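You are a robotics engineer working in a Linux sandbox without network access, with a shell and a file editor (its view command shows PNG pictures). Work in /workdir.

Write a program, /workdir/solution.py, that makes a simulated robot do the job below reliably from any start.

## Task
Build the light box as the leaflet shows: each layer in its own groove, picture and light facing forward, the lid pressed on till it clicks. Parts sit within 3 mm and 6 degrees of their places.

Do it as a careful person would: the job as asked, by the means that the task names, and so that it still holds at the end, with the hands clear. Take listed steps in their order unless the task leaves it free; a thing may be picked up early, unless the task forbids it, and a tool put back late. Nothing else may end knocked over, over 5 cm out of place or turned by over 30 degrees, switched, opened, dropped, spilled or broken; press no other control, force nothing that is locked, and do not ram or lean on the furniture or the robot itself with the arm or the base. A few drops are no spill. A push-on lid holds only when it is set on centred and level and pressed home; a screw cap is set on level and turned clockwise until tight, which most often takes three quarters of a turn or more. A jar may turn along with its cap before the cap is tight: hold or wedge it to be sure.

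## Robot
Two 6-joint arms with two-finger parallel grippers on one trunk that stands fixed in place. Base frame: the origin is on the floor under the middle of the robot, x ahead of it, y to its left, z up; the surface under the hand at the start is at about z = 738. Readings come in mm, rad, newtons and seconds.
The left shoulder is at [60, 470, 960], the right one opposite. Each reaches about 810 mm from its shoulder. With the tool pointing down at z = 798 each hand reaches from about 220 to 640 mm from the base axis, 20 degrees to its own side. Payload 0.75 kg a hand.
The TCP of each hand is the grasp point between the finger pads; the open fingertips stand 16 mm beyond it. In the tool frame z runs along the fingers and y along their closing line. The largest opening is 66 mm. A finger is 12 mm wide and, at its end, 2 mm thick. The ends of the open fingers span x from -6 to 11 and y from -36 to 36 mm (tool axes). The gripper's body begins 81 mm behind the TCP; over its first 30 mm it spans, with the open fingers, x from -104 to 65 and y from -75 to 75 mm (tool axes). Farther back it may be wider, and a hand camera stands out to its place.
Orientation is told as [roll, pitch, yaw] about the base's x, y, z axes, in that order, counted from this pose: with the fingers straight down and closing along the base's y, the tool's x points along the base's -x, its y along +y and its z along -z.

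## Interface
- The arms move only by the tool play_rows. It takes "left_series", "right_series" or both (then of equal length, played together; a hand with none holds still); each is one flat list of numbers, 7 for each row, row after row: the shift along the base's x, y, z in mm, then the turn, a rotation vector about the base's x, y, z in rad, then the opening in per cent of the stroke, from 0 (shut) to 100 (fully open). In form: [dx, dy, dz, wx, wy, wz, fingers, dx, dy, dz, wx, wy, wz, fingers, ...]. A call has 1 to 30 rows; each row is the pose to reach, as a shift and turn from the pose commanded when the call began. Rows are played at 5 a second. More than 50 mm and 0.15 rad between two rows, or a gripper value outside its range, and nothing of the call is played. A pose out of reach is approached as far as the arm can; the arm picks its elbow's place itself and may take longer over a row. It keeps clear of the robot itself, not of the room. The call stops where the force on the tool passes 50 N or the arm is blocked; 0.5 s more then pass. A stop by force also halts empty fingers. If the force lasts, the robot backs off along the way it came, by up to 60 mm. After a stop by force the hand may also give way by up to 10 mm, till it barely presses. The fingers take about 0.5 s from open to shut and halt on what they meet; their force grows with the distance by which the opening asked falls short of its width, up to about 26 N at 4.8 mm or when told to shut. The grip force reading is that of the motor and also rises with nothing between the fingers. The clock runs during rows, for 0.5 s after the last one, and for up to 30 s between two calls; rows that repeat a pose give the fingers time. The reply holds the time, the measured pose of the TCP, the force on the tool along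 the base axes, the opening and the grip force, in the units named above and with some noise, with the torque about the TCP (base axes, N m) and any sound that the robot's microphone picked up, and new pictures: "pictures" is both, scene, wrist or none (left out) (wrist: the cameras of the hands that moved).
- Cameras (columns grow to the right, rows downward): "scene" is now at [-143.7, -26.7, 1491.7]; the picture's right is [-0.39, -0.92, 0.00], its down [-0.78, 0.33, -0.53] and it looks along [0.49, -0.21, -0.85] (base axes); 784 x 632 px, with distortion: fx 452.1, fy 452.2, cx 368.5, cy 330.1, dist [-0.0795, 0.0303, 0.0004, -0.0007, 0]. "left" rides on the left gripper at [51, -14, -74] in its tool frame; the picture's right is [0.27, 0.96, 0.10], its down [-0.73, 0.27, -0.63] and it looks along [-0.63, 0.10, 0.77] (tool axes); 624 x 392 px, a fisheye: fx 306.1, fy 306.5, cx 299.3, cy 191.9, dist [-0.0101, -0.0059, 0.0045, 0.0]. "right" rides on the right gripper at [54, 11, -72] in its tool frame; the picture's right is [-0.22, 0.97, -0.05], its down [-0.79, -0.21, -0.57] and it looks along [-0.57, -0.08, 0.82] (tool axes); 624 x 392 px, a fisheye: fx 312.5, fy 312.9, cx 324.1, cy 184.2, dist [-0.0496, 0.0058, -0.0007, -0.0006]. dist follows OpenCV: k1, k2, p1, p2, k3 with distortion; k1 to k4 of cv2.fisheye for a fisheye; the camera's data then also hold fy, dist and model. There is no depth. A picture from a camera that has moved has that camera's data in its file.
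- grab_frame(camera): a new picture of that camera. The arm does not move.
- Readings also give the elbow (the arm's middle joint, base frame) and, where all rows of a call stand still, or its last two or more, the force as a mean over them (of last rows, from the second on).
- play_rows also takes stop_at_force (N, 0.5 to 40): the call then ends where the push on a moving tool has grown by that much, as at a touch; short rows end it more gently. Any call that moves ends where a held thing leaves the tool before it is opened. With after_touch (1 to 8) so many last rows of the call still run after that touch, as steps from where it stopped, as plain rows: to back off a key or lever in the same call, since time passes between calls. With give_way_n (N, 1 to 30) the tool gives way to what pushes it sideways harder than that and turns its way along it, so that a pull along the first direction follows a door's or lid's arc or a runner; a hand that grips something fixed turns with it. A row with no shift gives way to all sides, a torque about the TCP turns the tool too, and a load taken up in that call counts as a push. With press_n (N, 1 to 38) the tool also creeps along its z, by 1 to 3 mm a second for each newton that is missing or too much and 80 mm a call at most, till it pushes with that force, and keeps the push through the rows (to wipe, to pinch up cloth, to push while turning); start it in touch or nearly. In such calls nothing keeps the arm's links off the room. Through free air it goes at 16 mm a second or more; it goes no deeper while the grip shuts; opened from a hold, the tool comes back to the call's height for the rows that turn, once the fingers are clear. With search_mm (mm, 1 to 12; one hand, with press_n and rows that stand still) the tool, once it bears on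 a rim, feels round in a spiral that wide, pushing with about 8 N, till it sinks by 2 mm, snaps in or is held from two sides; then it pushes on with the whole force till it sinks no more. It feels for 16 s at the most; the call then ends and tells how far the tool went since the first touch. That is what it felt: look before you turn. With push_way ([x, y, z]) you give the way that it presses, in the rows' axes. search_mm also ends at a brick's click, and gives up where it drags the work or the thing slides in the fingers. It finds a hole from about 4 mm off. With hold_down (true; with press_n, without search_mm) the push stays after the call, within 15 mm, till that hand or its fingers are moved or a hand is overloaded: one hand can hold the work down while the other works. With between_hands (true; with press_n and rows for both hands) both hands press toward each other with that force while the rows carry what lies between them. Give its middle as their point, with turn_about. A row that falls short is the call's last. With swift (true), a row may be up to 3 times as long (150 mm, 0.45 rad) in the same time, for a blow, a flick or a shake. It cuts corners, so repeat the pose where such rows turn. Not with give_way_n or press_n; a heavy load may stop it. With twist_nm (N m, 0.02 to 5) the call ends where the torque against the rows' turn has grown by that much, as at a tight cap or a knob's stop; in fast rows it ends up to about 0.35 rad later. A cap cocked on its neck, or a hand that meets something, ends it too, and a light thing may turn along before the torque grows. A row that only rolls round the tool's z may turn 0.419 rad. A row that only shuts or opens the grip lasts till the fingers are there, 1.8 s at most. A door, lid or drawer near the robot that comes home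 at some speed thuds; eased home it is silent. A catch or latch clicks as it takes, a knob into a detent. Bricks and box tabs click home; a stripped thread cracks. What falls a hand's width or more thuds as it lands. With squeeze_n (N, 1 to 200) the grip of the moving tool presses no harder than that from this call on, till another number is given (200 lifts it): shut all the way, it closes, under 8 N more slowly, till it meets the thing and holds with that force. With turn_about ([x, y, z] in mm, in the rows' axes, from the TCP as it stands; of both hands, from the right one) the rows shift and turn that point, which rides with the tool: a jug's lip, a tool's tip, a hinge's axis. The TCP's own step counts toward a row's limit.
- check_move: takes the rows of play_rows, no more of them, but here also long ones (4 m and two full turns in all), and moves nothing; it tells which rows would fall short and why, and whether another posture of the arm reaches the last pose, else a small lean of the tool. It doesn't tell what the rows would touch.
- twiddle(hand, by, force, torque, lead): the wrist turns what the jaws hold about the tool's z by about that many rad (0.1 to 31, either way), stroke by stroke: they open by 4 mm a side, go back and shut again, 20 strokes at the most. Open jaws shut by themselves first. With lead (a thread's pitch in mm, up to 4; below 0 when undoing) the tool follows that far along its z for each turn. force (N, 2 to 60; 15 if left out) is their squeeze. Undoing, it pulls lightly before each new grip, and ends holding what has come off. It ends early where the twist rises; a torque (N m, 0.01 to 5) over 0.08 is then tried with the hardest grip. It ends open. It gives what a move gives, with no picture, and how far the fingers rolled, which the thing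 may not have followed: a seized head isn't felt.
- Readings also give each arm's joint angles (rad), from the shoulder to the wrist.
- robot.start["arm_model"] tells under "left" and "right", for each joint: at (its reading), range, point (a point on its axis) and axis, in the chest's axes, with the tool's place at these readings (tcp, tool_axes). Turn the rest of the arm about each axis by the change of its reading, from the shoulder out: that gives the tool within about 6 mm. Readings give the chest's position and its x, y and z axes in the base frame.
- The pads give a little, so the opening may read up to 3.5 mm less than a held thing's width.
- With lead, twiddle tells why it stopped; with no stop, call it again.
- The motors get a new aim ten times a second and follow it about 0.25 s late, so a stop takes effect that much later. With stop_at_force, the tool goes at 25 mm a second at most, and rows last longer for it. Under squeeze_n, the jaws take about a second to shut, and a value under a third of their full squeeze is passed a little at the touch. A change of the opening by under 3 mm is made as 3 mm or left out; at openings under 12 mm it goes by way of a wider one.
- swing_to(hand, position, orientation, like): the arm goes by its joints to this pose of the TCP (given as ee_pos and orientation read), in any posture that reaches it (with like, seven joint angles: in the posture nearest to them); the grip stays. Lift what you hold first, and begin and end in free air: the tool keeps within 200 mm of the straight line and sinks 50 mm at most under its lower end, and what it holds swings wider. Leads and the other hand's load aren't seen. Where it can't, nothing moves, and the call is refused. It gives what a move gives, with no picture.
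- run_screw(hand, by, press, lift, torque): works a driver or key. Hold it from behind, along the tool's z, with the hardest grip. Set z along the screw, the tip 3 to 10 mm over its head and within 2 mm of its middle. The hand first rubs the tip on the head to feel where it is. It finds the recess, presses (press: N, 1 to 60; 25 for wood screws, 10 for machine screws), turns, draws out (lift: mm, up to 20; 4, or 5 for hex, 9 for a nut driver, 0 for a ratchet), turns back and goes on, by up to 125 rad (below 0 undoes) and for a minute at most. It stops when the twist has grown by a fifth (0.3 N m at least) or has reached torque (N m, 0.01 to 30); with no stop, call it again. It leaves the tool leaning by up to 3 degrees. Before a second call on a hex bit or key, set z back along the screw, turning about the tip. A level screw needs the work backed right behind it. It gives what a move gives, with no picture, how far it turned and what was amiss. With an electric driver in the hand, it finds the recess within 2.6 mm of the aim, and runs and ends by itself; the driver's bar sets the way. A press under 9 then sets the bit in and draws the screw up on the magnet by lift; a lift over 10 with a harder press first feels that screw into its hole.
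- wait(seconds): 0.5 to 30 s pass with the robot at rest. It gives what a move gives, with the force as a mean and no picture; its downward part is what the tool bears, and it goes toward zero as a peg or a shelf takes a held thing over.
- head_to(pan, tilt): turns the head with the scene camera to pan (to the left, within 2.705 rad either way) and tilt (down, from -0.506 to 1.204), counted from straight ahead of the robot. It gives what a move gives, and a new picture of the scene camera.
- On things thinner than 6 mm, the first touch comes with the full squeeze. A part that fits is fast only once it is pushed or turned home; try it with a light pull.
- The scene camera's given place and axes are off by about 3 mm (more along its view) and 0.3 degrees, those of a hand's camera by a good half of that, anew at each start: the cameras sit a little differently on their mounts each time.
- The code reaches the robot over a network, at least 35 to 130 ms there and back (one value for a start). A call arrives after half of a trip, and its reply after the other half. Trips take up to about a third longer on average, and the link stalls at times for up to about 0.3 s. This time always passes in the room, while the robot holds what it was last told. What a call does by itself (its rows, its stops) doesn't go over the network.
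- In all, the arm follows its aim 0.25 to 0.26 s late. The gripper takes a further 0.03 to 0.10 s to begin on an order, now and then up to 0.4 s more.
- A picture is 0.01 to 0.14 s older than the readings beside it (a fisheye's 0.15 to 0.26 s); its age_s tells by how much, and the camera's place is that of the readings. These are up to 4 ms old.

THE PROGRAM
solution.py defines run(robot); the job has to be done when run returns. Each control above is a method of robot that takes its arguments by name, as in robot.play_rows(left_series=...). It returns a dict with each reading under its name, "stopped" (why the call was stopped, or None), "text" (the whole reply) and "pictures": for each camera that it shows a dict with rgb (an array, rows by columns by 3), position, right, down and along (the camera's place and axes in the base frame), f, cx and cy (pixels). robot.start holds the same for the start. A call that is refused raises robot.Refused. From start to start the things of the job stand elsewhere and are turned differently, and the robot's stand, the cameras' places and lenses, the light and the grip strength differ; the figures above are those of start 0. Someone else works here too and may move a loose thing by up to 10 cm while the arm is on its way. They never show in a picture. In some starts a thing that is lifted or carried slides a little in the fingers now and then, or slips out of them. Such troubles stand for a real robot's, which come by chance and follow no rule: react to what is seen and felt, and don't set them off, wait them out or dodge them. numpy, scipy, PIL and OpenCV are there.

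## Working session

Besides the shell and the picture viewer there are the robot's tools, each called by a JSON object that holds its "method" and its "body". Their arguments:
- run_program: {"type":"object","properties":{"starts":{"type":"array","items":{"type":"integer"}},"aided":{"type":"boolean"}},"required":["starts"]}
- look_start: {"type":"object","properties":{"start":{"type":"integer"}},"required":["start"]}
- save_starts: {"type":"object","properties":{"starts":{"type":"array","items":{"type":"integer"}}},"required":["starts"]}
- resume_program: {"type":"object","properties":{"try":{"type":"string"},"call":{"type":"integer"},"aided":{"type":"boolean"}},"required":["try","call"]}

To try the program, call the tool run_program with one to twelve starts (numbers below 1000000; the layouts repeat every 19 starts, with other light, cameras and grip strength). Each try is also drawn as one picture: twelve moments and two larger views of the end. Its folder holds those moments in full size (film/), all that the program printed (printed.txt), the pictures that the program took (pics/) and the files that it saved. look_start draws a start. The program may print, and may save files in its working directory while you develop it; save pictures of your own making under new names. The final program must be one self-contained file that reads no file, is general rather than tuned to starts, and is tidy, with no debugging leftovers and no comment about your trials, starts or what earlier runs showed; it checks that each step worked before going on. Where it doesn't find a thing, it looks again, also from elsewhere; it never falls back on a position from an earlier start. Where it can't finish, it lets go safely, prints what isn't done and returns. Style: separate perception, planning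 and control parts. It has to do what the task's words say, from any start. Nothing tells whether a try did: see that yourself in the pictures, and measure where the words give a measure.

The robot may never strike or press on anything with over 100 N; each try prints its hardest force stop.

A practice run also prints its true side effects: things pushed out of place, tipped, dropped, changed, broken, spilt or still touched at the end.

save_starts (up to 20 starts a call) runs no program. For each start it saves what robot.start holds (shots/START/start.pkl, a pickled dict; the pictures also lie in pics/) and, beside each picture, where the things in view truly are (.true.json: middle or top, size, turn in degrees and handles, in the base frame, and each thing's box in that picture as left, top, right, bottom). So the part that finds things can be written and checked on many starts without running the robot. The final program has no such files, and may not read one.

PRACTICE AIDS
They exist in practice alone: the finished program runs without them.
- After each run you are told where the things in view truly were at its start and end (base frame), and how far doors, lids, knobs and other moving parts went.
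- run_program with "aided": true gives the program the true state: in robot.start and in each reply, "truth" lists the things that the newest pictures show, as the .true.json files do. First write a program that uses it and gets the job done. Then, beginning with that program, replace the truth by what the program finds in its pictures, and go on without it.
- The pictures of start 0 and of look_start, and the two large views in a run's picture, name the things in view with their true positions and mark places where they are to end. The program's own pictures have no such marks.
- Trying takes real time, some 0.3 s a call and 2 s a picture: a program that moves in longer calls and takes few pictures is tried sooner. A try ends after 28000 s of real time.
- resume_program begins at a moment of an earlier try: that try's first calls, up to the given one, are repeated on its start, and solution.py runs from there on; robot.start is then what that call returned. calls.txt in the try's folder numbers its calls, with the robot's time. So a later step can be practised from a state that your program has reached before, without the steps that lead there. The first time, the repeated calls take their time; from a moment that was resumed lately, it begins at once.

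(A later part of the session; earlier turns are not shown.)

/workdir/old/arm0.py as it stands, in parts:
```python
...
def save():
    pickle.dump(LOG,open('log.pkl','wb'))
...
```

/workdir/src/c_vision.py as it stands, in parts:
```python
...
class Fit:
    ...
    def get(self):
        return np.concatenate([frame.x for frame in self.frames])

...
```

```bash
cd /workdir && sed -n 1400,1760p solution.py
```

```text
        def stance(about, down, distance, roll):
            return case[:3, :3] @ rz(-side * about * DEG) @ ry(down * DEG) @ rx(roll * DEG) @ axes, distance, 0.0

        choices = grid(np.arange(10, 81, 10), (26, 35, 45), (330, 370, 420), np.arange(-75, 76, 25))
        costs = norm((choices - (round_by + self.ASIDE[self.attempt], 35, 330, 0)) / (15, 10, 50, 50))
        q = self.viewpoint(arm, choices, costs, stance, spot, others)
        if q is None:
            raise Trouble("there is no place to watch from")
        return q

    def lookout(self, step, name, others):
        """Joints with which a hand sees the face of a layer that it is to take, or None."""
        arm, grasp, place = step
        R = grasping(place, grasp, least_slant(arm, place, grasp))[:3, :3]
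        normal = place[:3, 0] * np.sign(place[:3, 0] @ (place[:3, 3] - arm.kin.shoulder))
        axis = unit(np.cross(R @ -arm.mount[:3, 3], normal))

        def stance(swing, pitch, distance):
            return rot(normal * pitch * DEG) @ rot(axis * swing * DEG) @ R, distance, 12 * DEG

        choices = grid((25, 38, 52), np.arange(-80, 81, 20), (230, 280))
        costs = norm((choices - (38 + self.ASIDE[self.attempt], 0, 230)) / (15, 25, 60))
        return self.viewpoint(arm, choices, costs, stance, apply(place, extent(name).mean(0)), others)

    def route(self, arm, goal, widening=0.15):
        """Waypoints in joint space that lead clear of everything to a goal, or None.

        Where an end of the way is near to something, the berth widens with the distance from that end.
        """
        room, other = Room(self.kit, self.arms), self.other(arm)
        beside = self.balls(other, other.q)

        def clearances(q):
            balls = self.balls(arm, q)
            return np.r_[room.clearances(balls), gap(balls, beside)]

        ends = [(arm.kin.forward(q)[:3, 3], clearances(q) - 4) for q in (arm.q, goal)]

        def clear(a, b):
            for q in np.linspace(a, b, 3 + int(np.abs((b - a) * (3, 3, 2, 1, 1, 0.7)).max() / 0.09))[1:]:
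                spot = arm.kin.forward(q)[:3, 3]
                needed = [least + widening * norm(spot - end) for end, least in ends]
                if np.any(clearances(q) < np.min([np.r_[room.berths, 40], *needed], 0)):
                    return False
            return True

        if gap(self.balls(arm, goal), beside) < 15:
            return None
        if clear(arm.q, goal):
            return [goal]
        offsets = [(0, 0, 0), (0, 0, 50), (-40, 0, 110), *np.random.default_rng(0).normal((-30, 0, 70), 70, (14, 3))]

        def detours(q):
            T = arm.kin.forward(q)
            poses = [shift(*offset) @ T for offset in offsets] + [T @ shift(z=-60), T @ shift(z=-130)]
            return [q for q in [*map(arm.kin.inverse, poses), arm.home] if arm.kin.allows(q, 0)]

        outward = [q for q in detours(arm.q) if clear(arm.q, q)]
        inward = [q for q in detours(goal) if clear(q, goal)]
        pairs = sorted(itertools.product(outward, inward),
                       key=lambda pair: norm(np.diff([arm.q, *pair, goal], axis=0)).sum())
        return next(([a, b, goal] for a, b in pairs if clear(a, b)), None)


# ======================================================================== control

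class Lag:
    """How far the joints rest from their aim: they sag under the arm's weight, and stick, the more so under load.

    A Kalman filter learns these amounts, together with the error in the pose that the arm is reckoned to aim at.
    """

    AMOUNTS = np.array([[0, 18.7, 7.5, 9, 2.8, 0], [2.3, 10, 4.6, 2.2, 3.7, 2.1], [0, 8.7, 2.6, 0, 0, 0]]) * 1e-3
    SPREADS = np.array([[0, 3, 2, 3, 3, 1], [1, 2.5, 1.5, 1, 1, 1], [0, 2, 1.5, 1, 1, 0]]) * 1e-3
    JITTER = np.diag([0.002] * 3 + [0.6] * 3) ** 2
    RIPPLE = np.array([1, 2, 2, 2, 2, 2]) * 1e-3

    def __init__(self, kin):
        self.kin, self.amounts = kin, self.AMOUNTS.ravel()
        self.doubt = block_diag(9 * self.JITTER, np.diag(self.SPREADS.ravel() ** 2))

    def factors(self, q, direction):
        load = self.kin.load(q)
        return np.hstack([np.diag(load), -np.diag(direction), -np.diag(direction * np.abs(load))])

    def at(self, q, direction=np.zeros(6)):
        return self.factors(q, direction) @ self.amounts

    def lose_aim(self):
        self.doubt = block_diag(9 * self.JITTER, self.doubt[6:, 6:])

    def learn(self, aim, q, direction):
        """Takes in where the joints came to rest, and gives the corrected aim."""
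        axes, points, T = self.kin.screws(aim)
        to_joints = np.linalg.inv(np.hstack([axes, np.cross(axes, T[:3, 3] - points)]).T)
        H = np.hstack([to_joints, self.factors(q, direction)])
        noise = to_joints @ self.JITTER @ to_joints.T + np.diag(self.RIPPLE ** 2 + (direction == 0))
        self.doubt[:6, :6] += 0.05 * self.JITTER
        gain = self.doubt @ H.T @ np.linalg.inv(H @ self.doubt @ H.T + noise)
        change = gain @ (q - aim - self.at(q, direction))
        self.amounts, self.doubt = self.amounts + change[6:], self.doubt - gain @ H @ self.doubt
        return self.kin.inverse(pose(rot(change[:3]) @ T[:3, :3], T[:3, 3] + change[3:6]))


class Arm:
    """Moves one arm. The commands lead the wanted joint angles by the joints' lag."""

    LEAST_MOVE = np.array([1, 1.5, 1.5, 2, 2, 2]) * 1e-3
    GIVE = np.array([5, 4, 2.5, 11, 10, 0]) * 1e-6  # rad for each N mm on a joint

    def __init__(self, robot, side):
        self.robot, self.side = robot, side
        self.kin = Kinematics(robot.start, side)
        self.error, self.lag = ReadingError(self.kin), Lag(self.kin)
        self.clicked = False
        self.note(robot.start)
        self.mount = inv(self.read) @ View(robot.start["pictures"][side]).told
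        self.home = self.kin.inverse(pose(FINGERS_DOWN, self.kin.shoulder * (1, 1.25, 1) + (220, 0, 90)))
        self.aim = self.q - self.lag.at(self.q)
        self.opening, self.still = 100.0, True
        self.held = self.grip = self.way = None

    def note(self, reply):
        R = Rotation.from_euler("xyz", reply[self.side + "_orientation"]).as_matrix()
        self.read = pose(R @ FINGERS_DOWN, reply[self.side + "_ee_pos"])
        self.q = self.kin.inverse(self.read)
        self.width = reply[self.side + "_grip_width"]
        self.force = np.array(reply[self.side + "_wrist_force"])
        self.clicked |= any(sound in str(reply.get("heard")) for sound in ("snap", "click"))

    def rest(self):
        if not self.still:
            self.note(self.robot.wait(seconds=0.5))
            self.still = True

    def pose(self):
        return self.read @ self.error.mean(self.q)

    def reading_for(self, T):
        return T @ inv(self.error.mean(self.kin.inverse(T)))

    def joints_for(self, T):
        """Joints that truly bring the tool to a pose, or None."""
        if self.kin.spare(T) < -20:
            return None
        T = self.reading_for(T)
        q = self.kin.inverse(T)
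        return q if self.kin.spare(T) > 0 and self.kin.allows(q) else None

    def joints_near(self, T):
        return self.kin.nearest(self.reading_for(T))

    def command(self, aims, **options):
        """Plays a row for each aim. Tells whether all were played in full."""
        origin = self.kin.forward(self.aim)
        poses, rows = [origin], []
        for T in map(self.kin.forward, aims):
            poses += stages(poses[-1], T, 48, 0.145)
        for T in poses[1:]:
            rows += [*(T[:3, 3] - origin[:3, 3]), *rotvec(T[:3, :3] @ origin[:3, :3].T), self.opening]
        reply = self.robot.play_rows(**{self.side + "_series": [float(value) for value in rows]}, **options)
        self.note(reply)
        self.aim, self.still = aims[-1], False
        complete = not reply["stopped"] and "out of reach" not in reply["text"]
        if not complete:
            self.aim = self.q - self.lag.at(self.q)
            self.lag.lose_aim()
        return complete

    def play(self, path, opening=None, free=True, **options):
        """Follows a path of joint angles; `free` says that nothing is touched. Tells whether it got to the end."""
        self.opening = self.opening if opening is None else opening
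        for first in range(0, len(path), 27):
            q, direction, aims = self.q, np.zeros(6), [self.aim]
            for want in path[first:first + 27]:
                moving = np.abs(want - q) > self.LEAST_MOVE
                direction, q = np.where(moving, np.sign(want - q), direction), np.where(moving, want, q)
                aims.append(np.where(direction != 0, want - self.lag.at(want, direction), self.aim))
            if not self.command(aims[1:], **options):
                return False
        if free:
            self.rest()
            self.aim = self.lag.learn(self.aim, self.q, direction)
        return True

    def ease(self):
        """Stops pushing or pulling."""
        self.command([self.q - self.lag.at(self.q)] * 2)

    def swing(self, waypoints, opening=None):
        """Moves through waypoints by the joints, starting and ending gently."""
        points = np.array([self.q, *waypoints])
        fine = np.vstack([np.linspace(a, b, 20, endpoint=False) for a, b in zip(points, points[1:])] + [points[-1:]])
        poses = [self.kin.forward(q) for q in fine]
        steps = np.array([twist(inv(a) @ b) for a, b in zip(poses, poses[1:])])
        effort = np.max([norm(steps[:, :3]) / 0.105, norm(steps[:, 3:]) / 30,
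                         np.abs(np.diff(fine, axis=0)).max(1) / 0.16], 0)
        along = np.r_[0, np.cumsum(effort + 1e-9)]
        pace = np.r_[0.25, 0.6, np.ones(max(0, int(along[-1] - 0.7))), 0.6, 0.25]
        marks = np.cumsum(pace) / pace.sum() * along[-1]
        return self.play(np.column_stack([np.interp(marks, along, joint) for joint in fine.T]), opening)

    def slide(self, T, opening=None, stride=12.0, **options):
        """Moves the tool straight to a pose, or as near to it as the arm stretches."""
        path = [self.kin.nearest(stage) for stage in stages(self.read, self.reading_for(T), stride, 0.07, 2)]
        if np.abs(np.diff([self.q, *path], axis=0)).max() > 1.0:
            raise Trouble("the wrist is at its end")
        return self.play(path, opening, **options)

    def reach(self, T):
        """Slides slowly to a pose, and corrects a miss unless something bars the way. Tells whether it got there."""
        way = unit(T[:3, 3] - self.pose()[:3, 3])
        for _ in range(3):
            self.slide(T, stride=4.5)
            left = T[:3, 3] - self.pose()[:3, 3]
            if norm(left) < 3.5 or left @ way > 10:
                break
        return norm(left) < 7

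    def feel(self, T, force):
        """Slides to a pose and stops at a touch. Tells whether it got there.

        Friction in the joints reads like a touch, so after a stop it sets off again for as long as it makes way.
        """
        force += 14 * ramp(self.kin.spare(T), 85, 10)
        left = np.inf
        for attempt in range(6):
            if attempt:
                self.slide(stages(self.pose(), T, 4, 1)[0], free=False)
            self.slide(T, stride=4.5, stop_at_force=float(force + 4 * bool(attempt)), free=False)
            before, left = left, norm(self.pose()[:3, 3] - T[:3, 3])
            if left < 3 or left > before - 2:
                break
        return left < 7

    def press(self, forces, most):
        """Presses straight down, harder and harder, till a click is heard or the `most` force is felt."""
        start = self.aim
        axes, points, T = self.kin.screws(self.q)
        give = -self.GIVE * np.cross(axes, T[:3, 3] - points)[:, 2]
        for force in forces:
            if self.clicked or self.force[2] > most:
                break
            if not self.command(list(np.linspace(self.aim, start + force * give, 4)[[1, 2, 3, 3, 3]])):
                return
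        self.command(list(np.linspace(self.aim, start, 4)[1:]))

    def fingers(self, opening, **options):
        self.opening = opening
        self.command([self.aim] * 3, **options)

    def carry(self, place, **options):
        """Moves the held part straight to a place."""
        return self.slide(place @ inv(self.grip), **options)


# ======================================================================== the job

# Before a look: how well the part's pose is known, how far the hand's is doubted, and the share of edges to be seen.
Prior = namedtuple("Prior", "spread doubt share")
ON_BOARD = Prior([0.5 * DEG, 1.5 * DEG, 2 * DEG, 4, 4, 1.5], 1.5, 0.6)
IN_HAND = Prior([4 * DEG, 1.5 * DEG, 1.5 * DEG, 4, 5, 5], 1.5, 0.45)
JUST_SEEN = Prior([0.3 * DEG, 0.9 * DEG, 0.9 * DEG, 2.5, 0.6, 0.6], 0.6, 0.33)

HOME = 2.6  # a part that stands lower than this over its seat is home
Press = namedtuple("Press", "forces most")
LID_PRESS, LAYER_PRESS = Press(range(8, 65, 7), 44), Press([6], 20)
AHEAD = np.array([470.0, -80.0, BOARD_LEVEL])  # where the head looks first


class Job:
    def __init__(self, robot):
        self.robot, self.kit = robot, Kit()
        self.arms = [Arm(robot, "left"), Arm(robot, "right")]
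        self.eyes, self.plan = Eyes(robot, self.arms, self.kit), Planner(self.arms, self.kit)
        self.mishaps = Trouble, robot.Refused

    # ---- moving about

    def travel(self, arm, goal, opening=None):
        """Brings an arm to a goal through free air; the other one makes way if it has to."""
        other = self.plan.other(arm)
        for _ in range(3):
            route = self.plan.route(arm, goal)
            if route is None and not other.held and goal is not arm.home:
                self.travel(other, other.home)
                route = self.plan.route(arm, goal)
            route = route or self.plan.route(arm, goal, 0.02)
            if route and (arm.swing(route, opening) or norm(arm.q - goal) < 0.1):
                return self.check_hold(arm)
            self.check_hold(arm)
            arm.slide(shift(z=25) @ arm.pose(), free=False)
        raise Trouble("there is no free way for the %s arm" % arm.side)

    def park(self):
        """Raises the hands and what they hold clear of the work, and moves them aside."""
        for arm in self.arms:
            balls = self.plan.balls(arm, arm.q)
            lacking = self.kit.case[2, 3] + CASE_HEIGHT + 30 - (balls[:, 2] - balls[:, 3]).min()
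            if lacking > 0:
                arm.slide(shift(z=lacking) @ arm.pose(), free=False)
        for arm in sorted(self.arms, key=lambda arm: bool(arm.held)):
            self.travel(arm, arm.home, None if arm.held else 100)

    def make_room(self, arm, poses):
        other = self.plan.other(arm)
        beside = self.plan.balls(other, other.q)
        if any(gap(self.plan.balls(arm, arm.kin.inverse(T), STROKE), beside) < 70 for T in poses):
            self.travel(other, other.home)

    def watch(self, watcher, holder, poses, round_by=40, spot=None):
        """Posts a hand where it sees the case, or another spot, and is clear of the holder in these poses."""
        others = [self.plan.balls(holder, holder.kin.inverse(T)) for T in poses]
        spot = apply(self.kit.case, 0.65 * CASE_HEIGHT * Z) if spot is None else spot
        self.travel(watcher, self.plan.watchpost(watcher, spot, others, round_by), None if watcher.held else 100)

    def watch_with_both(self, angles):
        for round_by, arm in sorted(zip(angles, self.arms), key=lambda pair: -pair[0]):
            other = self.plan.other(arm)
            self.watch(arm, other, [other.read], round_by)

    def check_hold(self, arm):
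        if arm.held and arm.width < 0.4:
            arm.held = None
            raise Trouble("it has slipped out of the fingers")

    # ---- finding things

    def search(self, find, what, near):
        """Tries the overview, then new ones with the head turned round a spot, then the views from the hands."""
        for aside in (None, 0, 250, -250):
            if aside is not None:
                self.eyes.look_around(near + Y * aside)
            if self.eyes.overview and find():
                return
        for round_by, arm in () if self.kit.case is None else itertools.product((20, 70), self.arms):
            other = self.plan.other(arm)
            with contextlib.suppress(Trouble):
                self.travel(other, other.home)
                self.watch(arm, other, [other.read], round_by, near)
                self.eyes.look_from(arm)
            if find():
                return
        raise Trouble("the %s is not to be seen" % what)

    def survey(self):
        """Finds the kit from afar, then measures it, and where the hands truly are, from several sides."""
        eyes, kit = self.eyes, self.kit
        for arm in self.arms:
            arm.swing([arm.home])
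        self.search(eyes.find_case, "case", AHEAD)
        for name in kit.order:
            eyes.find_part(name)
        glances = []
        for angles in ((45, 45), (70, 20), (20, 70)):
            with contextlib.suppress(Trouble):
                self.watch_with_both(angles)
                glances += eyes.anchor(self.arms)[1] if glances else eyes.calibrate()
        for name in kit.order:
            if eyes.find_part(name):
```

```bash
cd /workdir && sed -n 1760,2045p solution.py
```

```text
            if eyes.find_part(name):
                eyes.refine(name, glances)

    def read_leaflet(self):
        try:
            if not self.eyes.read_leaflet():
                self.park()
                self.search(self.eyes.read_leaflet, "order on the leaflet", (self.kit.case @ LEAFLET)[:3, 3])
        except Trouble as trouble:
            print("The pictures are stacked by how much they hide: %s." % trouble)

    def look_anew(self):
        """Clears the view, and finds the case and the loose parts again."""
        self.park()
        self.eyes.overview = None
        self.search(self.eyes.find_case, "case", self.kit.case[:3, 3])
        for name in self.kit.loose:
            self.eyes.find_part(name)

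    # ---- taking a part

    def sight(self, step, name, giver, prior):
        """Measures a part anew, and gives the tool pose that takes it, with its slant. What leans is taken upright."""
        arm, grasp, _ = step
        if giver:
            place = self.eyes.sight(arm, name, giver.pose() @ giver.grip, prior)
            giver.grip = inv(giver.pose()) @ place
            return grasping(place, grasp), 0.0
        self.kit.loose[name] = self.eyes.sight(arm, name, self.kit.loose[name], prior)
        place = upright(self.kit.loose[name])
        slant = least_slant(arm, place, grasp)
        return grasping(place, grasp, slant), slant

    def take(self, step, name, giver=None):
        """Looks at a part from aslant and from close by, and shuts the fingers on it. Gives the hand's slant."""
        arm, other, away = step.arm, self.plan.other(step.arm), step.place[:3, :3] @ step.grasp.way
        tool = grasping(step.place, step.grasp)
        rough = IN_HAND if giver else ON_BOARD
        lookout = None if name == "lid" else self.plan.lookout(step, name, [self.plan.balls(other, other.q)])
        if lookout is not None:
            self.travel(arm, lookout, 100)
            tool, _ = self.sight(step, name, giver, rough)
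        self.travel(arm, arm.joints_near(pose(p=(BITE + 40) * away) @ tool), 100)
        tool, slant = self.sight(step, name, giver, rough if lookout is None else JUST_SEEN)
        opening = 70 if name == "lid" else 42 + 60 * abs(slant)
        arm.slide(pose(p=(BITE + 12) * away) @ tool, opening)
        arrived = arm.reach(tool)
        for _ in range(3 if arrived and abs(slant) > 6 * DEG else 0):
            tool, slant = self.sight(step, name, giver, JUST_SEEN)
            if abs((inv(arm.pose()) @ tool)[1, 3]) < 1.5:
                break
            arm.slide(tool)
        thickness = (2 * KNOB_RADIUS if name == "lid" else THICKNESS[name]) * self.kit.scale
        if arrived:
            arm.fingers(0, squeeze_n=FULL_SQUEEZE)
        if not (arrived and max(0.4, thickness - 4) < arm.width < thickness + 3 + 25 * abs(slant)):
            arm.fingers(opening)
            arm.slide(pose(p=(BITE + 30) * away) @ tool)
            raise Trouble("the fingers missed it" if arrived else "the fingers met something")
        arm.held, arm.way, arm.grip = name, step.grasp.way, inv(step.grasp.pose)
        return slant

    def draw_out(self, arm, normal):
        """Lifts the held part clear of its holder, and tells whether it came.

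        Where it binds, the arm eases off and tries farther out or in.
        """
        start, height = arm.pose(), 0.0
        outward = normal * np.sign(normal @ arm.kin.to_wrist(start))
        for aside, pull in ((0.7, 14), (3, 20), (-1, 14), (5, 26)):
            before = -np.inf
            while height > before + 3:
                arm.slide(pose(p=aside * outward + (height + pull) * Z) @ start, stride=4, free=False)
                self.check_hold(arm)
                before, height = height, arm.pose()[2, 3] - start[2, 3]
                if height > HOLDER_HEIGHT + 6:
                    return True
            arm.ease()
        return False

    def pick(self, step, name):
        """Takes a part and lifts it. Slanted fingers wedge a layer in its holder, so they hold it lightly there."""
        arm, tool = step.arm, grasping(step.place, step.grasp)
        self.make_room(arm, [tool, shift(z=130) @ tool, shift(-90, 0, 70) @ tool])
        wedged = abs(self.take(step, name)) > 6 * DEG
        start = arm.pose()
        if wedged:
            arm.fingers(0, squeeze_n=10)
        if not self.draw_out(arm, self.kit.loose.pop(name)[:3, 0]):
            self.let_go(arm, 45)
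            raise Trouble("it binds in its holder")
        if wedged:
            arm.fingers(0, squeeze_n=FULL_SQUEEZE)
        arm.slide(shift(z=150 if name == "lid" else 125) @ start, stride=20)
        self.check_hold(arm)

    def hand_over(self, step, name):
        taker = step.arm
        giver = self.plan.other(taker)
        self.travel(giver, giver.joints_near(step.place @ inv(giver.grip)))
        self.take(step._replace(place=giver.pose() @ giver.grip), name, giver)
        away = (giver.pose() @ giver.grip)[:3, :3] @ giver.way
        giver.fingers(45)
        giver.held = None
        giver.slide(pose(p=45 * away) @ giver.pose() @ shift(z=-15))
        taker.still = False
        taker.rest()
        self.check_hold(taker)

    # ---- putting it in

    def measure(self, arm):
        """Where the held part is; it is measured once more if it has slid in the fingers."""
        for _ in range(3):
            expected, place = arm.pose() @ arm.grip, self.eyes.gauge(arm, self.plan.other(arm))
            self.check_hold(arm)
            if place is None:
                raise Trouble("it is not seen in the hand")
            if norm(place[:3, 3] - expected[:3, 3]) < 9:
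                break
        return place

    def present(self, arm, hover, lowest):
        """Brings the held part over the case, with the other hand watching."""
        poses = [T @ inv(arm.grip) for T in (hover, lowest)]
        self.travel(arm, arm.joints_near(poses[0]))
        self.watch(self.plan.other(arm), arm, poses)
        self.measure(arm)

    def let_go(self, arm, opening):
        arm.fingers(opening)
        arm.held = None
        arm.slide(shift(z=30) @ arm.pose(), free=False)
        arm.slide(shift(z=35) @ arm.pose(), 100)

    def thread(self, arm, seat, rim):
        """Lines the held part up over the rim of its seat and leads it in, until its lower corners are seen inside."""
        low, high = extent(arm.held) * self.kit.scale
        feet, mouth = corners(low, high * (1, 1, 0)), seat @ shift(z=rim)

        def look():
            """How far the lower corners are off along x and y and out of level, and the height of the highest."""
            off = apply(inv(mouth) @ self.measure(arm), feet) - feet
            return np.r_[np.abs(off[:, :2]).max(0), np.ptp(off[:, 2])], off[:, 2].max()

        self.present(arm, mouth @ shift(z=HOVER), seat)
        for attempt in range(12):
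            arm.carry(mouth @ shift(z=6), stride=6)
            miss, height = look()
            for depth, slack in ((6, 0.06 * attempt), (10, 0.8)):
                if np.any(miss > np.array([1.8, 2.8, 3.5]) + slack):
                    break
                arm.carry(mouth @ shift(z=-depth), stride=3.5, free=False)
                miss, height = look()
                if height < -3 and np.all(miss < 3.5):
                    return
            if height < 3:
                arm.slide(shift(z=12 - height + miss[2]) @ arm.pose(), stride=6, free=False)
                self.measure(arm)
            else:
                arm.carry(mouth @ shift(z=14), stride=6)
        raise Trouble("it does not go into its seat")

    def height_in_seat(self, name, seat, postings=(None, (60, 30), (30, 60))):
        """How far a part stands over its seat, or None if it isn't there. In doubt it looks from other sides."""
        heights = []
        for angles in postings:
            if angles:
                self.watch_with_both(angles)
            height = self.eyes.inspect(name, seat)
            heights += [] if height is None else [height]
            if heights and heights[-1] < HOME:
                break
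        return min(heights, default=None)

    def leave(self, arm, groove, seat, opening):
        """Lets go of a part in its seat and looks whether it is home; what stands proud is pushed down."""
        name, grasp = arm.held, inv(arm.grip)
        self.let_go(arm, opening)
        self.kit.seated[name] = groove
        height = self.height_in_seat(name, seat)
        if height is not None and height > HOME:
            top = (KNOB_TOP if name == "lid" else LAYER_HEIGHT) * self.kit.scale
            tool = seat @ shift(z=top - apply(grasp, FINGERTIP * Z)[2]) @ grasp
            self.travel(arm, arm.joints_near(shift(z=50) @ tool), 0)
            arm.feel(tool, 10)
            arm.clicked = False
            arm.press(*(LID_PRESS if name == "lid" else LAYER_PRESS))
            self.let_go(arm, 0)
            height = self.height_in_seat(name, seat)
        if height is None or height > HOME:
            del self.kit.seated[name]
            raise Trouble("it is not seen home in its seat")

    def fit_layer(self, name, groove):
        kit = self.kit
        steps = self.plan.layer_steps(name, groove, self.holder())
        if not self.holder():
            self.pick(steps[0], name)
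        for step in steps[1:]:
            self.hand_over(step, name)
        arm = steps[-1].arm
        self.thread(arm, kit.seat(groove), (CASE_HEIGHT - CASE_FLOOR) * kit.scale)
        arm.feel(kit.seat(groove, release_height(inv(arm.grip), kit.scale)) @ inv(arm.grip), 14)
        self.leave(arm, groove, kit.seat(groove), 20)

    def fit_lid(self):
        step, seat = self.plan.lid_step(self.holder())
        arm = step.arm
        if not arm.held:
            self.pick(step, "lid")
        arm.clicked = False
        self.thread(arm, seat, LID_SKIRT * self.kit.scale)
        arm.press(*LID_PRESS)
        if not arm.clicked and (inv(seat) @ self.measure(arm))[2, 3] > 1.5:
            raise Trouble("it does not click")
        self.leave(arm, None, seat, 75)

    # ---- the whole

    def holder(self):
        return next((arm for arm in self.arms if arm.held), None)

    def recover(self, name, groove):
        """Finds a part again after a mishap: in a hand, on the board, or in its seat."""
        kit = self.kit
        self.look_anew()
        if self.holder() or self.eyes.find_part(name):
            return
        last_seen = kit.loose.pop(name, kit.holders.get(name, kit.case))
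        height = self.height_in_seat(name, kit.seat(groove), [(45, 45), (60, 30)])
        if height is not None and height < HOME:
            kit.seated[name] = groove
        else:
            self.park()
            self.search(lambda: self.eyes.find_part(name), name, last_seen[:3, 3])

    def fit(self, name):
        """Puts one part in its place; after a mishap it looks round anew and tries again."""
        groove = None if name == "lid" else self.kit.order.index(name)
        for attempt in range(len(self.plan.ASIDE)):
            self.plan.attempt = attempt
            try:
                if attempt or name not in self.kit.loose:
                    self.recover(name, groove)
                if name in self.kit.seated:
                    return None
                return self.fit_lid() if name == "lid" else self.fit_layer(name, groove)
            except self.mishaps as trouble:
                reason = trouble
        raise Trouble("%s: %s" % (name, reason))

    def clear_away(self):
        """Lays down what is still held, and parks the hands."""
        self.park()
        arm = self.holder()
        place = arm and self.plan.resting_place(arm)
        if place is not None:
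            self.travel(arm, arm.joints_near(shift(z=120) @ place @ inv(arm.grip)))
            arm.feel(place @ inv(arm.grip), 10)
            self.let_go(arm, 60)
            self.park()

    def build(self):
        try:
            self.survey()
            self.read_leaflet()
            for name in self.kit.order:
                self.fit(name)
            print("The light box is built.")
        except self.mishaps as trouble:
            missing = [name for name in self.kit.order if name not in self.kit.seated]
            print("Not fitted: %s (%s)" % (", ".join(missing), trouble))
        try:
            if self.kit.case is not None:
                self.clear_away()
        except self.mishaps as trouble:
            print("The hands are not parked (%s)" % trouble)


def run(robot):
    Job(robot).build()
```

```bash
cd /workdir && for d in runs/024_start380000 runs/025_start412345; do echo == $d; sed -n 20,75p $d/calls.txt | tr '\n' ';'; echo; ls $d/pics | grep png | head -22 | tr '\n' ' '; echo; done; echo; sed -n 305,372p runs/024_start380060/calls.txt | tr '\n' ';'; ls runs/024_start380060/pics | grep png | tail -22 | tr '\n' ' '; cmp solution.py runs/025_start412345/solution.py && echo same
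```

```text
== runs/024_start380000
20 36.0 s grab_frame;21 36.1 s grab_frame;22 38.7 s play_rows;23 39.8 s wait;24 42.8 s play_rows;25 43.8 s wait;26 43.9 s grab_frame;27 43.9 s grab_frame;28 55.0 s play_rows;29 58.8 s play_rows;30 59.9 s wait;31 65.8 s play_rows;32 70.3 s play_rows;33 71.4 s wait;34 71.4 s grab_frame;35 74.7 s play_rows;36 75.8 s wait;37 75.8 s grab_frame;38 77.1 s play_rows;39 78.1 s wait;40 80.1 s play_rows;41 81.2 s wait;42 82.5 s play_rows;43 83.9 s play_rows;44 85.2 s play_rows;45 86.6 s play_rows;46 88.5 s play_rows;47 89.9 s play_rows;48 90.9 s wait;49 96.8 s play_rows;50 97.8 s wait;51 99.1 s head_to;52 100.2 s wait;53 100.2 s grab_frame;54 109.5 s play_rows;55 110.6 s wait;56 110.7 s grab_frame;57 113.3 s play_rows;58 114.4 s wait;59 114.4 s grab_frame;60 115.7 s play_rows;61 116.7 s wait;62 118.9 s play_rows;63 120.0 s wait;64 121.3 s play_rows;65 122.7 s play_rows;66 124.0 s play_rows;67 125.4 s play_rows;68 127.1 s play_rows;69 128.1 s wait;70 134.4 s play_rows;71 136.6 s play_rows;72 137.7 s wait;73 143.7 s play_rows;74 146.5 s play_rows;75 147.5 s wait;
000_left.png 000_right.png 000_scene.png 006_scene.png 008_scene.png 017_left.png 018_right.png 024_left.png 025_right.png 032_left.png 033_right.png 043_right.png 046_right.png 064_scene.png 066_scene.png 070_right.png 073_right.png 094_left.png 095_right.png 098_left.png 099_right.png 102_left.png 
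== runs/025_start412345
20 38.3 s grab_frame;21 38.4 s grab_frame;22 40.9 s play_rows;23 42.0 s wait;24 45.2 s play_rows;25 46.2 s wait;26 46.3 s grab_frame;27 46.4 s grab_frame;28 51.3 s play_rows;29 57.3 s play_rows;30 60.9 s play_rows;31 61.9 s wait;32 68.0 s play_rows;33 69.2 s play_rows;34 70.3 s wait;35 71.6 s head_to;36 72.7 s wait;37 72.8 s grab_frame;38 79.9 s play_rows;39 81.1 s play_rows;40 82.2 s wait;41 82.3 s grab_frame;42 85.6 s play_rows;43 86.7 s wait;44 86.8 s grab_frame;45 88.1 s play_rows;46 89.1 s wait;47 91.3 s play_rows;48 92.4 s wait;49 93.8 s play_rows;50 95.3 s play_rows;51 96.7 s play_rows;52 98.0 s play_rows;53 99.6 s play_rows;54 100.7 s wait;55 106.7 s play_rows;56 109.1 s play_rows;57 110.2 s wait;58 115.7 s play_rows;59 116.8 s wait;60 116.9 s grab_frame;61 120.9 s play_rows;62 121.9 s wait;63 122.0 s grab_frame;64 124.0 s play_rows;65 125.1 s wait;66 127.2 s play_rows;67 128.3 s wait;68 129.7 s play_rows;69 131.7 s play_rows;70 133.3 s play_rows;71 134.4 s wait;72 135.5 s wait;73 140.9 s play_rows;74 141.9 s wait;75 147.9 s play_rows;
000_left.png 000_right.png 000_scene.png 006_scene.png 008_scene.png 017_left.png 018_right.png 024_left.png 025_right.png 032_left.png 033_right.png 044_scene.png 046_scene.png 051_right.png 055_right.png 075_left.png 079_left.png 099_right.png 103_right.png 121_left.png 122_right.png 125_left.png 

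305 470.2 s play_rows;306 471.4 s play_rows;307 472.4 s wait;308 472.5 s grab_frame;309 472.6 s grab_frame;310 479.3 s play_rows;311 481.8 s play_rows;312 482.9 s wait;313 488.9 s play_rows;314 492.5 s play_rows;315 493.6 s wait;316 493.6 s grab_frame;317 495.0 s play_rows;318 496.0 s wait;319 498.2 s play_rows;320 499.3 s wait;321 500.7 s play_rows;322 502.1 s play_rows;323 504.1 s play_rows;324 506.3 s play_rows;325 507.7 s play_rows;326 508.8 s wait;327 514.6 s play_rows;328 515.7 s wait;329 516.8 s head_to;330 517.9 s wait;331 518.0 s grab_frame;332 524.1 s play_rows;333 525.1 s wait;334 525.2 s grab_frame;335 526.5 s play_rows;336 527.6 s wait;337 529.8 s play_rows;338 530.9 s wait;339 532.2 s play_rows;340 533.6 s play_rows;341 535.0 s play_rows;342 537.0 s play_rows;343 538.1 s wait;344 540.4 s play_rows;345 541.4 s wait;346 547.5 s play_rows;347 549.9 s play_rows;348 551.0 s wait;349 551.0 s grab_frame;350 551.2 s grab_frame;351 552.6 s play_rows;352 553.7 s wait;353 553.8 s grab_frame;354 553.9 s grab_frame;355 555.5 s play_rows;356 555.6 s grab_frame;357 556.8 s wait;358 556.9 s grab_frame;359 558.8 s play_rows;360 559.9 s play_rows;361 561.3 s play_rows;362 562.5 s play_rows;363 563.7 s play_rows;364 564.8 s wait;365 564.8 s grab_frame;366 564.9 s grab_frame;367 566.2 s play_rows;368 572.1 s play_rows;369 574.5 s play_rows;370 575.6 s wait;371 580.4 s play_rows;372 581.6 s wait;313_right.png 317_right.png 331_left.png 332_right.png 335_left.png 336_right.png 339_left.png 341_right.png 347_left.png 348_right.png 356_right.png 370_scene.png 372_scene.png 375_right.png 391_left.png 392_right.png 395_left.png 396_right.png 398_left.png 400_right.png 407_left.png 408_right.png same
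```

```bash
cd /workdir && python3 -c "
from PIL import Image
fs=['runs/024_start380000/pics/008_scene.png','runs/024_start380000/pics/066_scene.png','runs/024_start380060/pics/008_scene.png','runs/024_start380060/pics/372_scene.png','runs/025_start412345/pics/008_scene.png','runs/025_start412345/pics/046_scene.png']
W=Image.new('RGB',(1440,1440))
for i,f in enumerate(fs):
    im=Image.open(f).convert('RGB').crop((220,170,580,410)).resize((720,480),Image.LANCZOS)
    W.paste(im,((i%2)*720,(i//2)*480))
W.save('tmp/retries.png')
"
```

```text
Traceback (most recent call last):
  File "<string>", line 6, in <module>
    im=Image.open(f).convert('RGB').crop((220,170,580,410)).resize((720,480),Image.LANCZOS)
       ~~~~~~~~~~^^^
FileNotFoundError: [Errno 2] No such file or directory: 'runs/024_start380060/pics/008_scene.png'
```

View /workdir/tmp/retries.png

```text
The path /workdir/tmp/retries.png does not exist. Please provide a valid path.
```

```bash
cd /workdir && python3 -c "
from PIL import Image
import glob
W=Image.new('RGB',(1440,1440))
for r,d in enumerate(['runs/024_start380000','runs/024_start380060','runs/025_start412345']):
    fs=sorted(glob.glob(d+'/pics/*_scene.png')); print(fs)
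    for c,f in enumerate((fs[2],fs[-1])):
        im=Image.open(f).convert('RGB').crop((200,190,560,430)).resize((720,480),Image.LANCZOS)
        W.paste(im,(c*720,r*480))
W.save('tmp/retries.png')
"
```

```text
['runs/024_start380000/pics/000_scene.png', 'runs/024_start380000/pics/006_scene.png', 'runs/024_start380000/pics/008_scene.png', 'runs/024_start380000/pics/064_scene.png', 'runs/024_start380000/pics/066_scene.png']
['runs/024_start380060/pics/000_scene.png', 'runs/024_start380060/pics/007_scene.png', 'runs/024_start380060/pics/009_scene.png', 'runs/024_start380060/pics/370_scene.png', 'runs/024_start380060/pics/372_scene.png']
['runs/025_start412345/pics/000_scene.png', 'runs/025_start412345/pics/006_scene.png', 'runs/025_start412345/pics/008_scene.png', 'runs/025_start412345/pics/044_scene.png', 'runs/025_start412345/pics/046_scene.png']
```

View /workdir/tmp/retries.png

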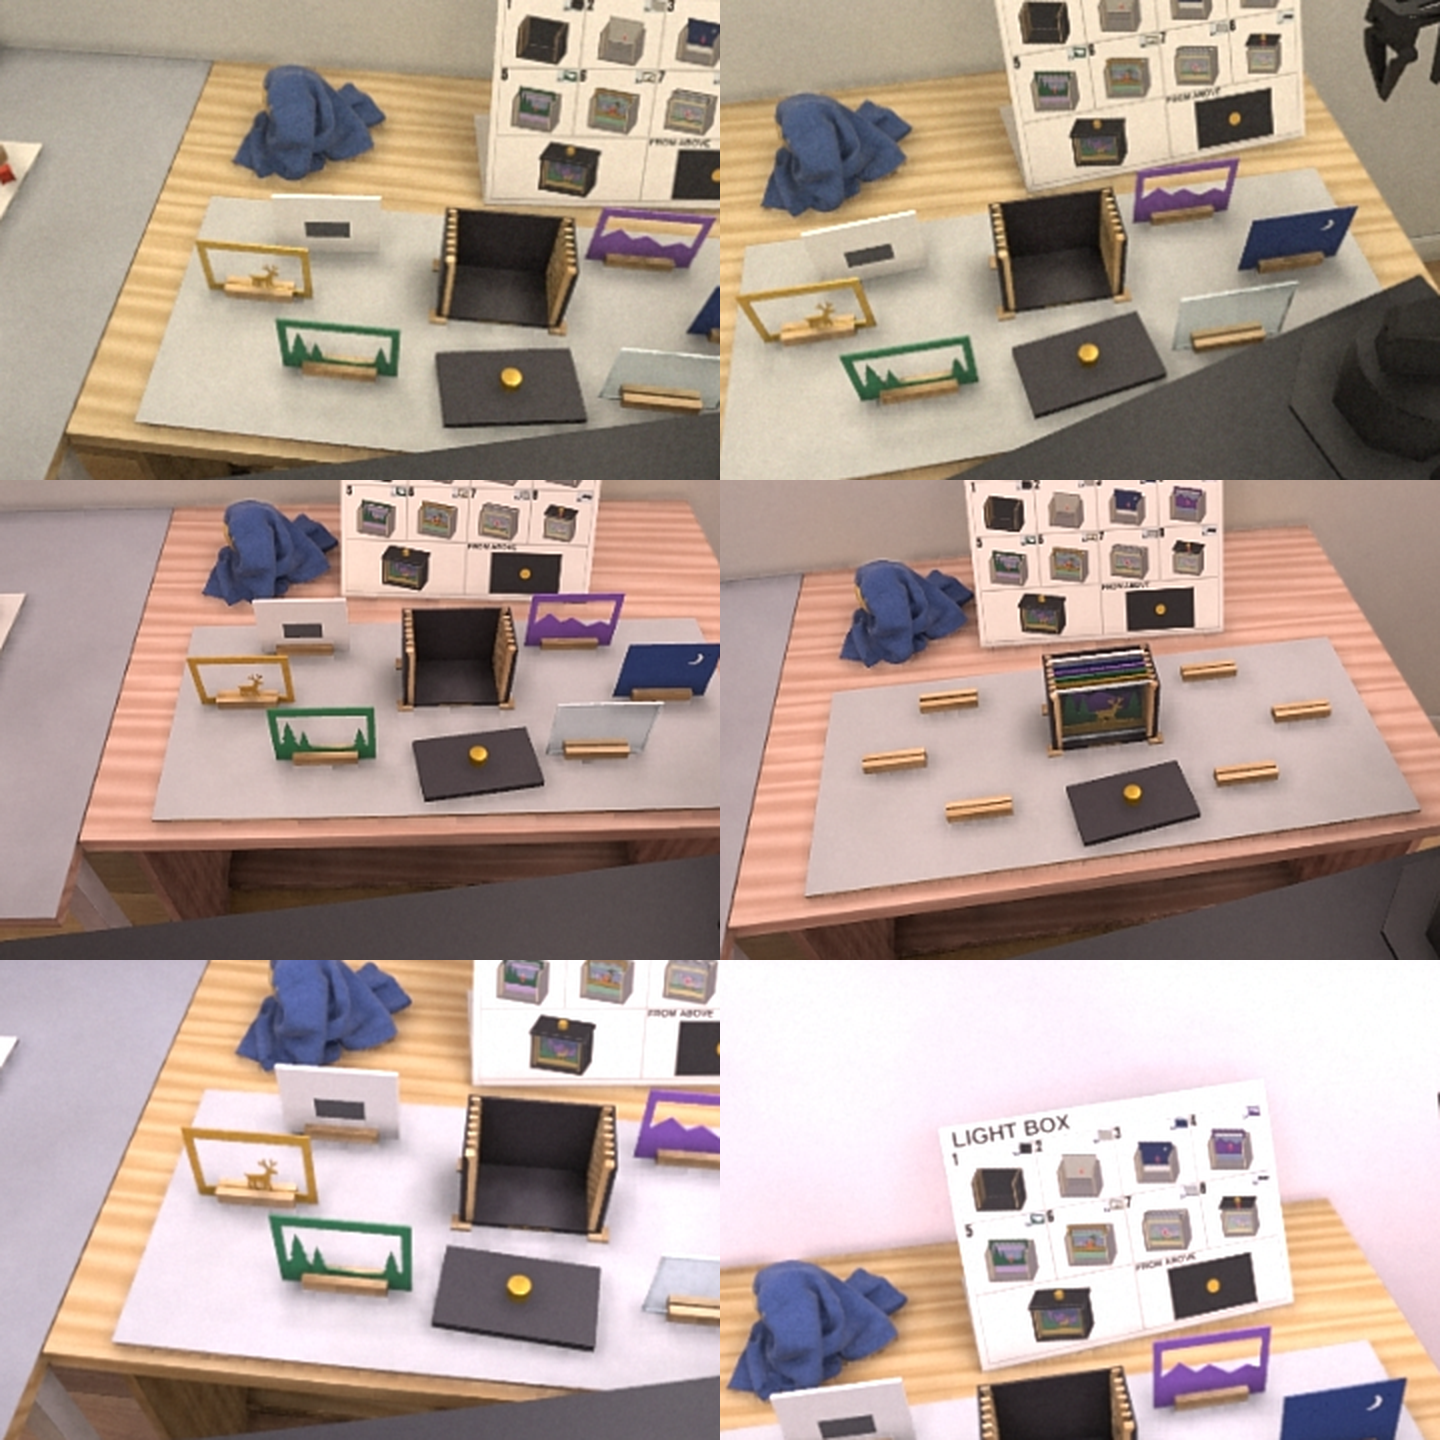

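```bash
cd /workdir && cp solution.py old/final_025.py && cat > solution.py <<'EOF'
def run(robot):
    print(robot.start["stopped"], robot.start["left_grip_width"], robot.start["right_grip_width"], robot.start.get("heard"))
    print(robot.start["right_ee_pos"])
EOF
```

```text
(no output)
```

{"method": "resume_program", "body": {"try": "024_start380000", "call": 46}}

```text
start 380000: the program ran to its end; ended at 89 s after 0 calls; force stops 0; side effects: none; picture: runs/026_start380000/film.png
truly, at the start (base frame, mm): fir tree layer middle [327.0, -45.0, 797.0], turned -104.0 degrees; light panel middle [515.0, -53.0, 797.0], turned 81.0 degrees; stag layer middle [452.0, 41.0, 797.0], turned -105.0 degrees; hill layer middle [435.0, -448.0, 797.0], turned -105.0 degrees; clear pane middle [237.0, -397.0, 797.0], turned -105.0 degrees; night sky layer middle [304.0, -532.0, 797.0], turned -105.0 degrees; light box lid middle [278.0, -233.0, 761.0], turned 84.0 degrees; light box case middle [408.0, -254.0, 803.0], turned -105.0 degrees; light box leaflet middle [634.0, -509.0, 875.0], turned -99.0 degrees; top plate middle [620.0, 481.0, 760.0], turned -105.0 degrees; hand wheel middle [646.0, 620.0, 774.0], turned 167.0 degrees; grey project board middle [366.0, -243.0, 751.0], turned -105.0 degrees; press parts board middle [699.0, 523.0, 756.0], turned -105.0 degrees; black thumb nut middle [730.0, 594.0, 754.0], turned -105.0 degrees; pressure block middle [711.0, 394.0, 758.0], turned -63.0 degrees; foil roll middle [763.0, 444.0, 771.0], turned 165.0 degrees
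truly, at the end (base frame, mm): fir tree layer middle [327.0, -45.0, 797.0], turned -104.0 degrees; light panel middle [516.0, -45.0, 797.0], turned 80.0 degrees; stag layer middle [452.0, 41.0, 797.0], turned -105.0 degrees; hill layer middle [435.0, -448.0, 797.0], turned -105.0 degrees; clear pane middle [237.0, -397.0, 797.0], turned -105.0 degrees; night sky layer middle [304.0, -532.0, 797.0], turned -105.0 degrees; light box lid middle [278.0, -233.0, 761.0], turned 84.0 degrees; light box case middle [408.0, -254.0, 803.0], turned -105.0 degrees; blue t-shirt middle [752.0, -44.0, 770.0], its own corners (two of the hem, then the upper outer ends) [[674.0, -29.0, 740.0], [746.0, -38.0, 740.0], [775.0, -151.0, 740.0], [718.0, 44.0, 740.0]], the middle of its top edge [827.0, -86.0, 743.0], 21% lying open; grey project board middle [366.0, -243.0, 751.0], turned -105.0 degrees
stopped in row 4 (right hand): the held thing left the tool; the commanded pose is now the measured one 66.0 0.0 None
[515.1, -49.5, 947.0]
```

{"method": "resume_program", "body": {"try": "024_start380060", "call": 323}}

```text
start 380060: the program ran to its end; ended at 504 s after 0 calls; force stops 0; side effects: the hand isn't clear of lb lid; picture: runs/027_start380060/film.png
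truly, at the start (base frame, mm): fir tree layer middle [420.0, 3.0, 800.0], turned -96.0 degrees; light panel middle [621.0, 19.0, 800.0], turned 84.0 degrees; stag layer middle [525.0, 104.0, 800.0], turned -96.0 degrees; hill layer middle [581.0, -369.0, 800.0], turned -96.0 degrees; clear pane middle [382.0, -348.0, 800.0], turned -96.0 degrees; night sky layer middle [468.0, -469.0, 800.0], turned -96.0 degrees; light box lid middle [382.0, -189.0, 765.0], turned 91.0 degrees; light box case middle [524.0, -186.0, 805.0], turned -96.0 degrees; grey project board middle [483.0, -181.0, 755.0], turned -96.0 degrees
truly, at the end (base frame, mm): fir tree layer middle [518.0, -185.0, 809.0], turned -96.0 degrees; light panel middle [553.0, -188.0, 809.0], turned -96.0 degrees; stag layer middle [507.0, -183.0, 809.0], turned -96.0 degrees; hill layer middle [529.0, -186.0, 809.0], turned -96.0 degrees; clear pane middle [495.0, -183.0, 809.0], turned -96.0 degrees; night sky layer middle [540.0, -187.0, 809.0], turned -96.0 degrees; light box lid middle [380.0, -189.0, 765.0], turned 91.0 degrees; grey project board middle [483.0, -181.0, 755.0], turned -96.0 degrees; light box case middle [524.0, -185.0, 805.0], turned -96.0 degrees; light box leaflet middle [794.0, -253.0, 867.0], turned -100.0 degrees
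stopped in row 4 (right hand): the held thing left the tool; the commanded pose is now the measured one 65.7 0.0 None
[381.2, -192.5, 807.5]
```

```bash
cd /workdir && cp old/final_025.py solution.py && cmp solution.py runs/025_start856789/solution.py && echo "final restored" && wc -l solution.py
```

```text
final restored
2041 solution.py
```

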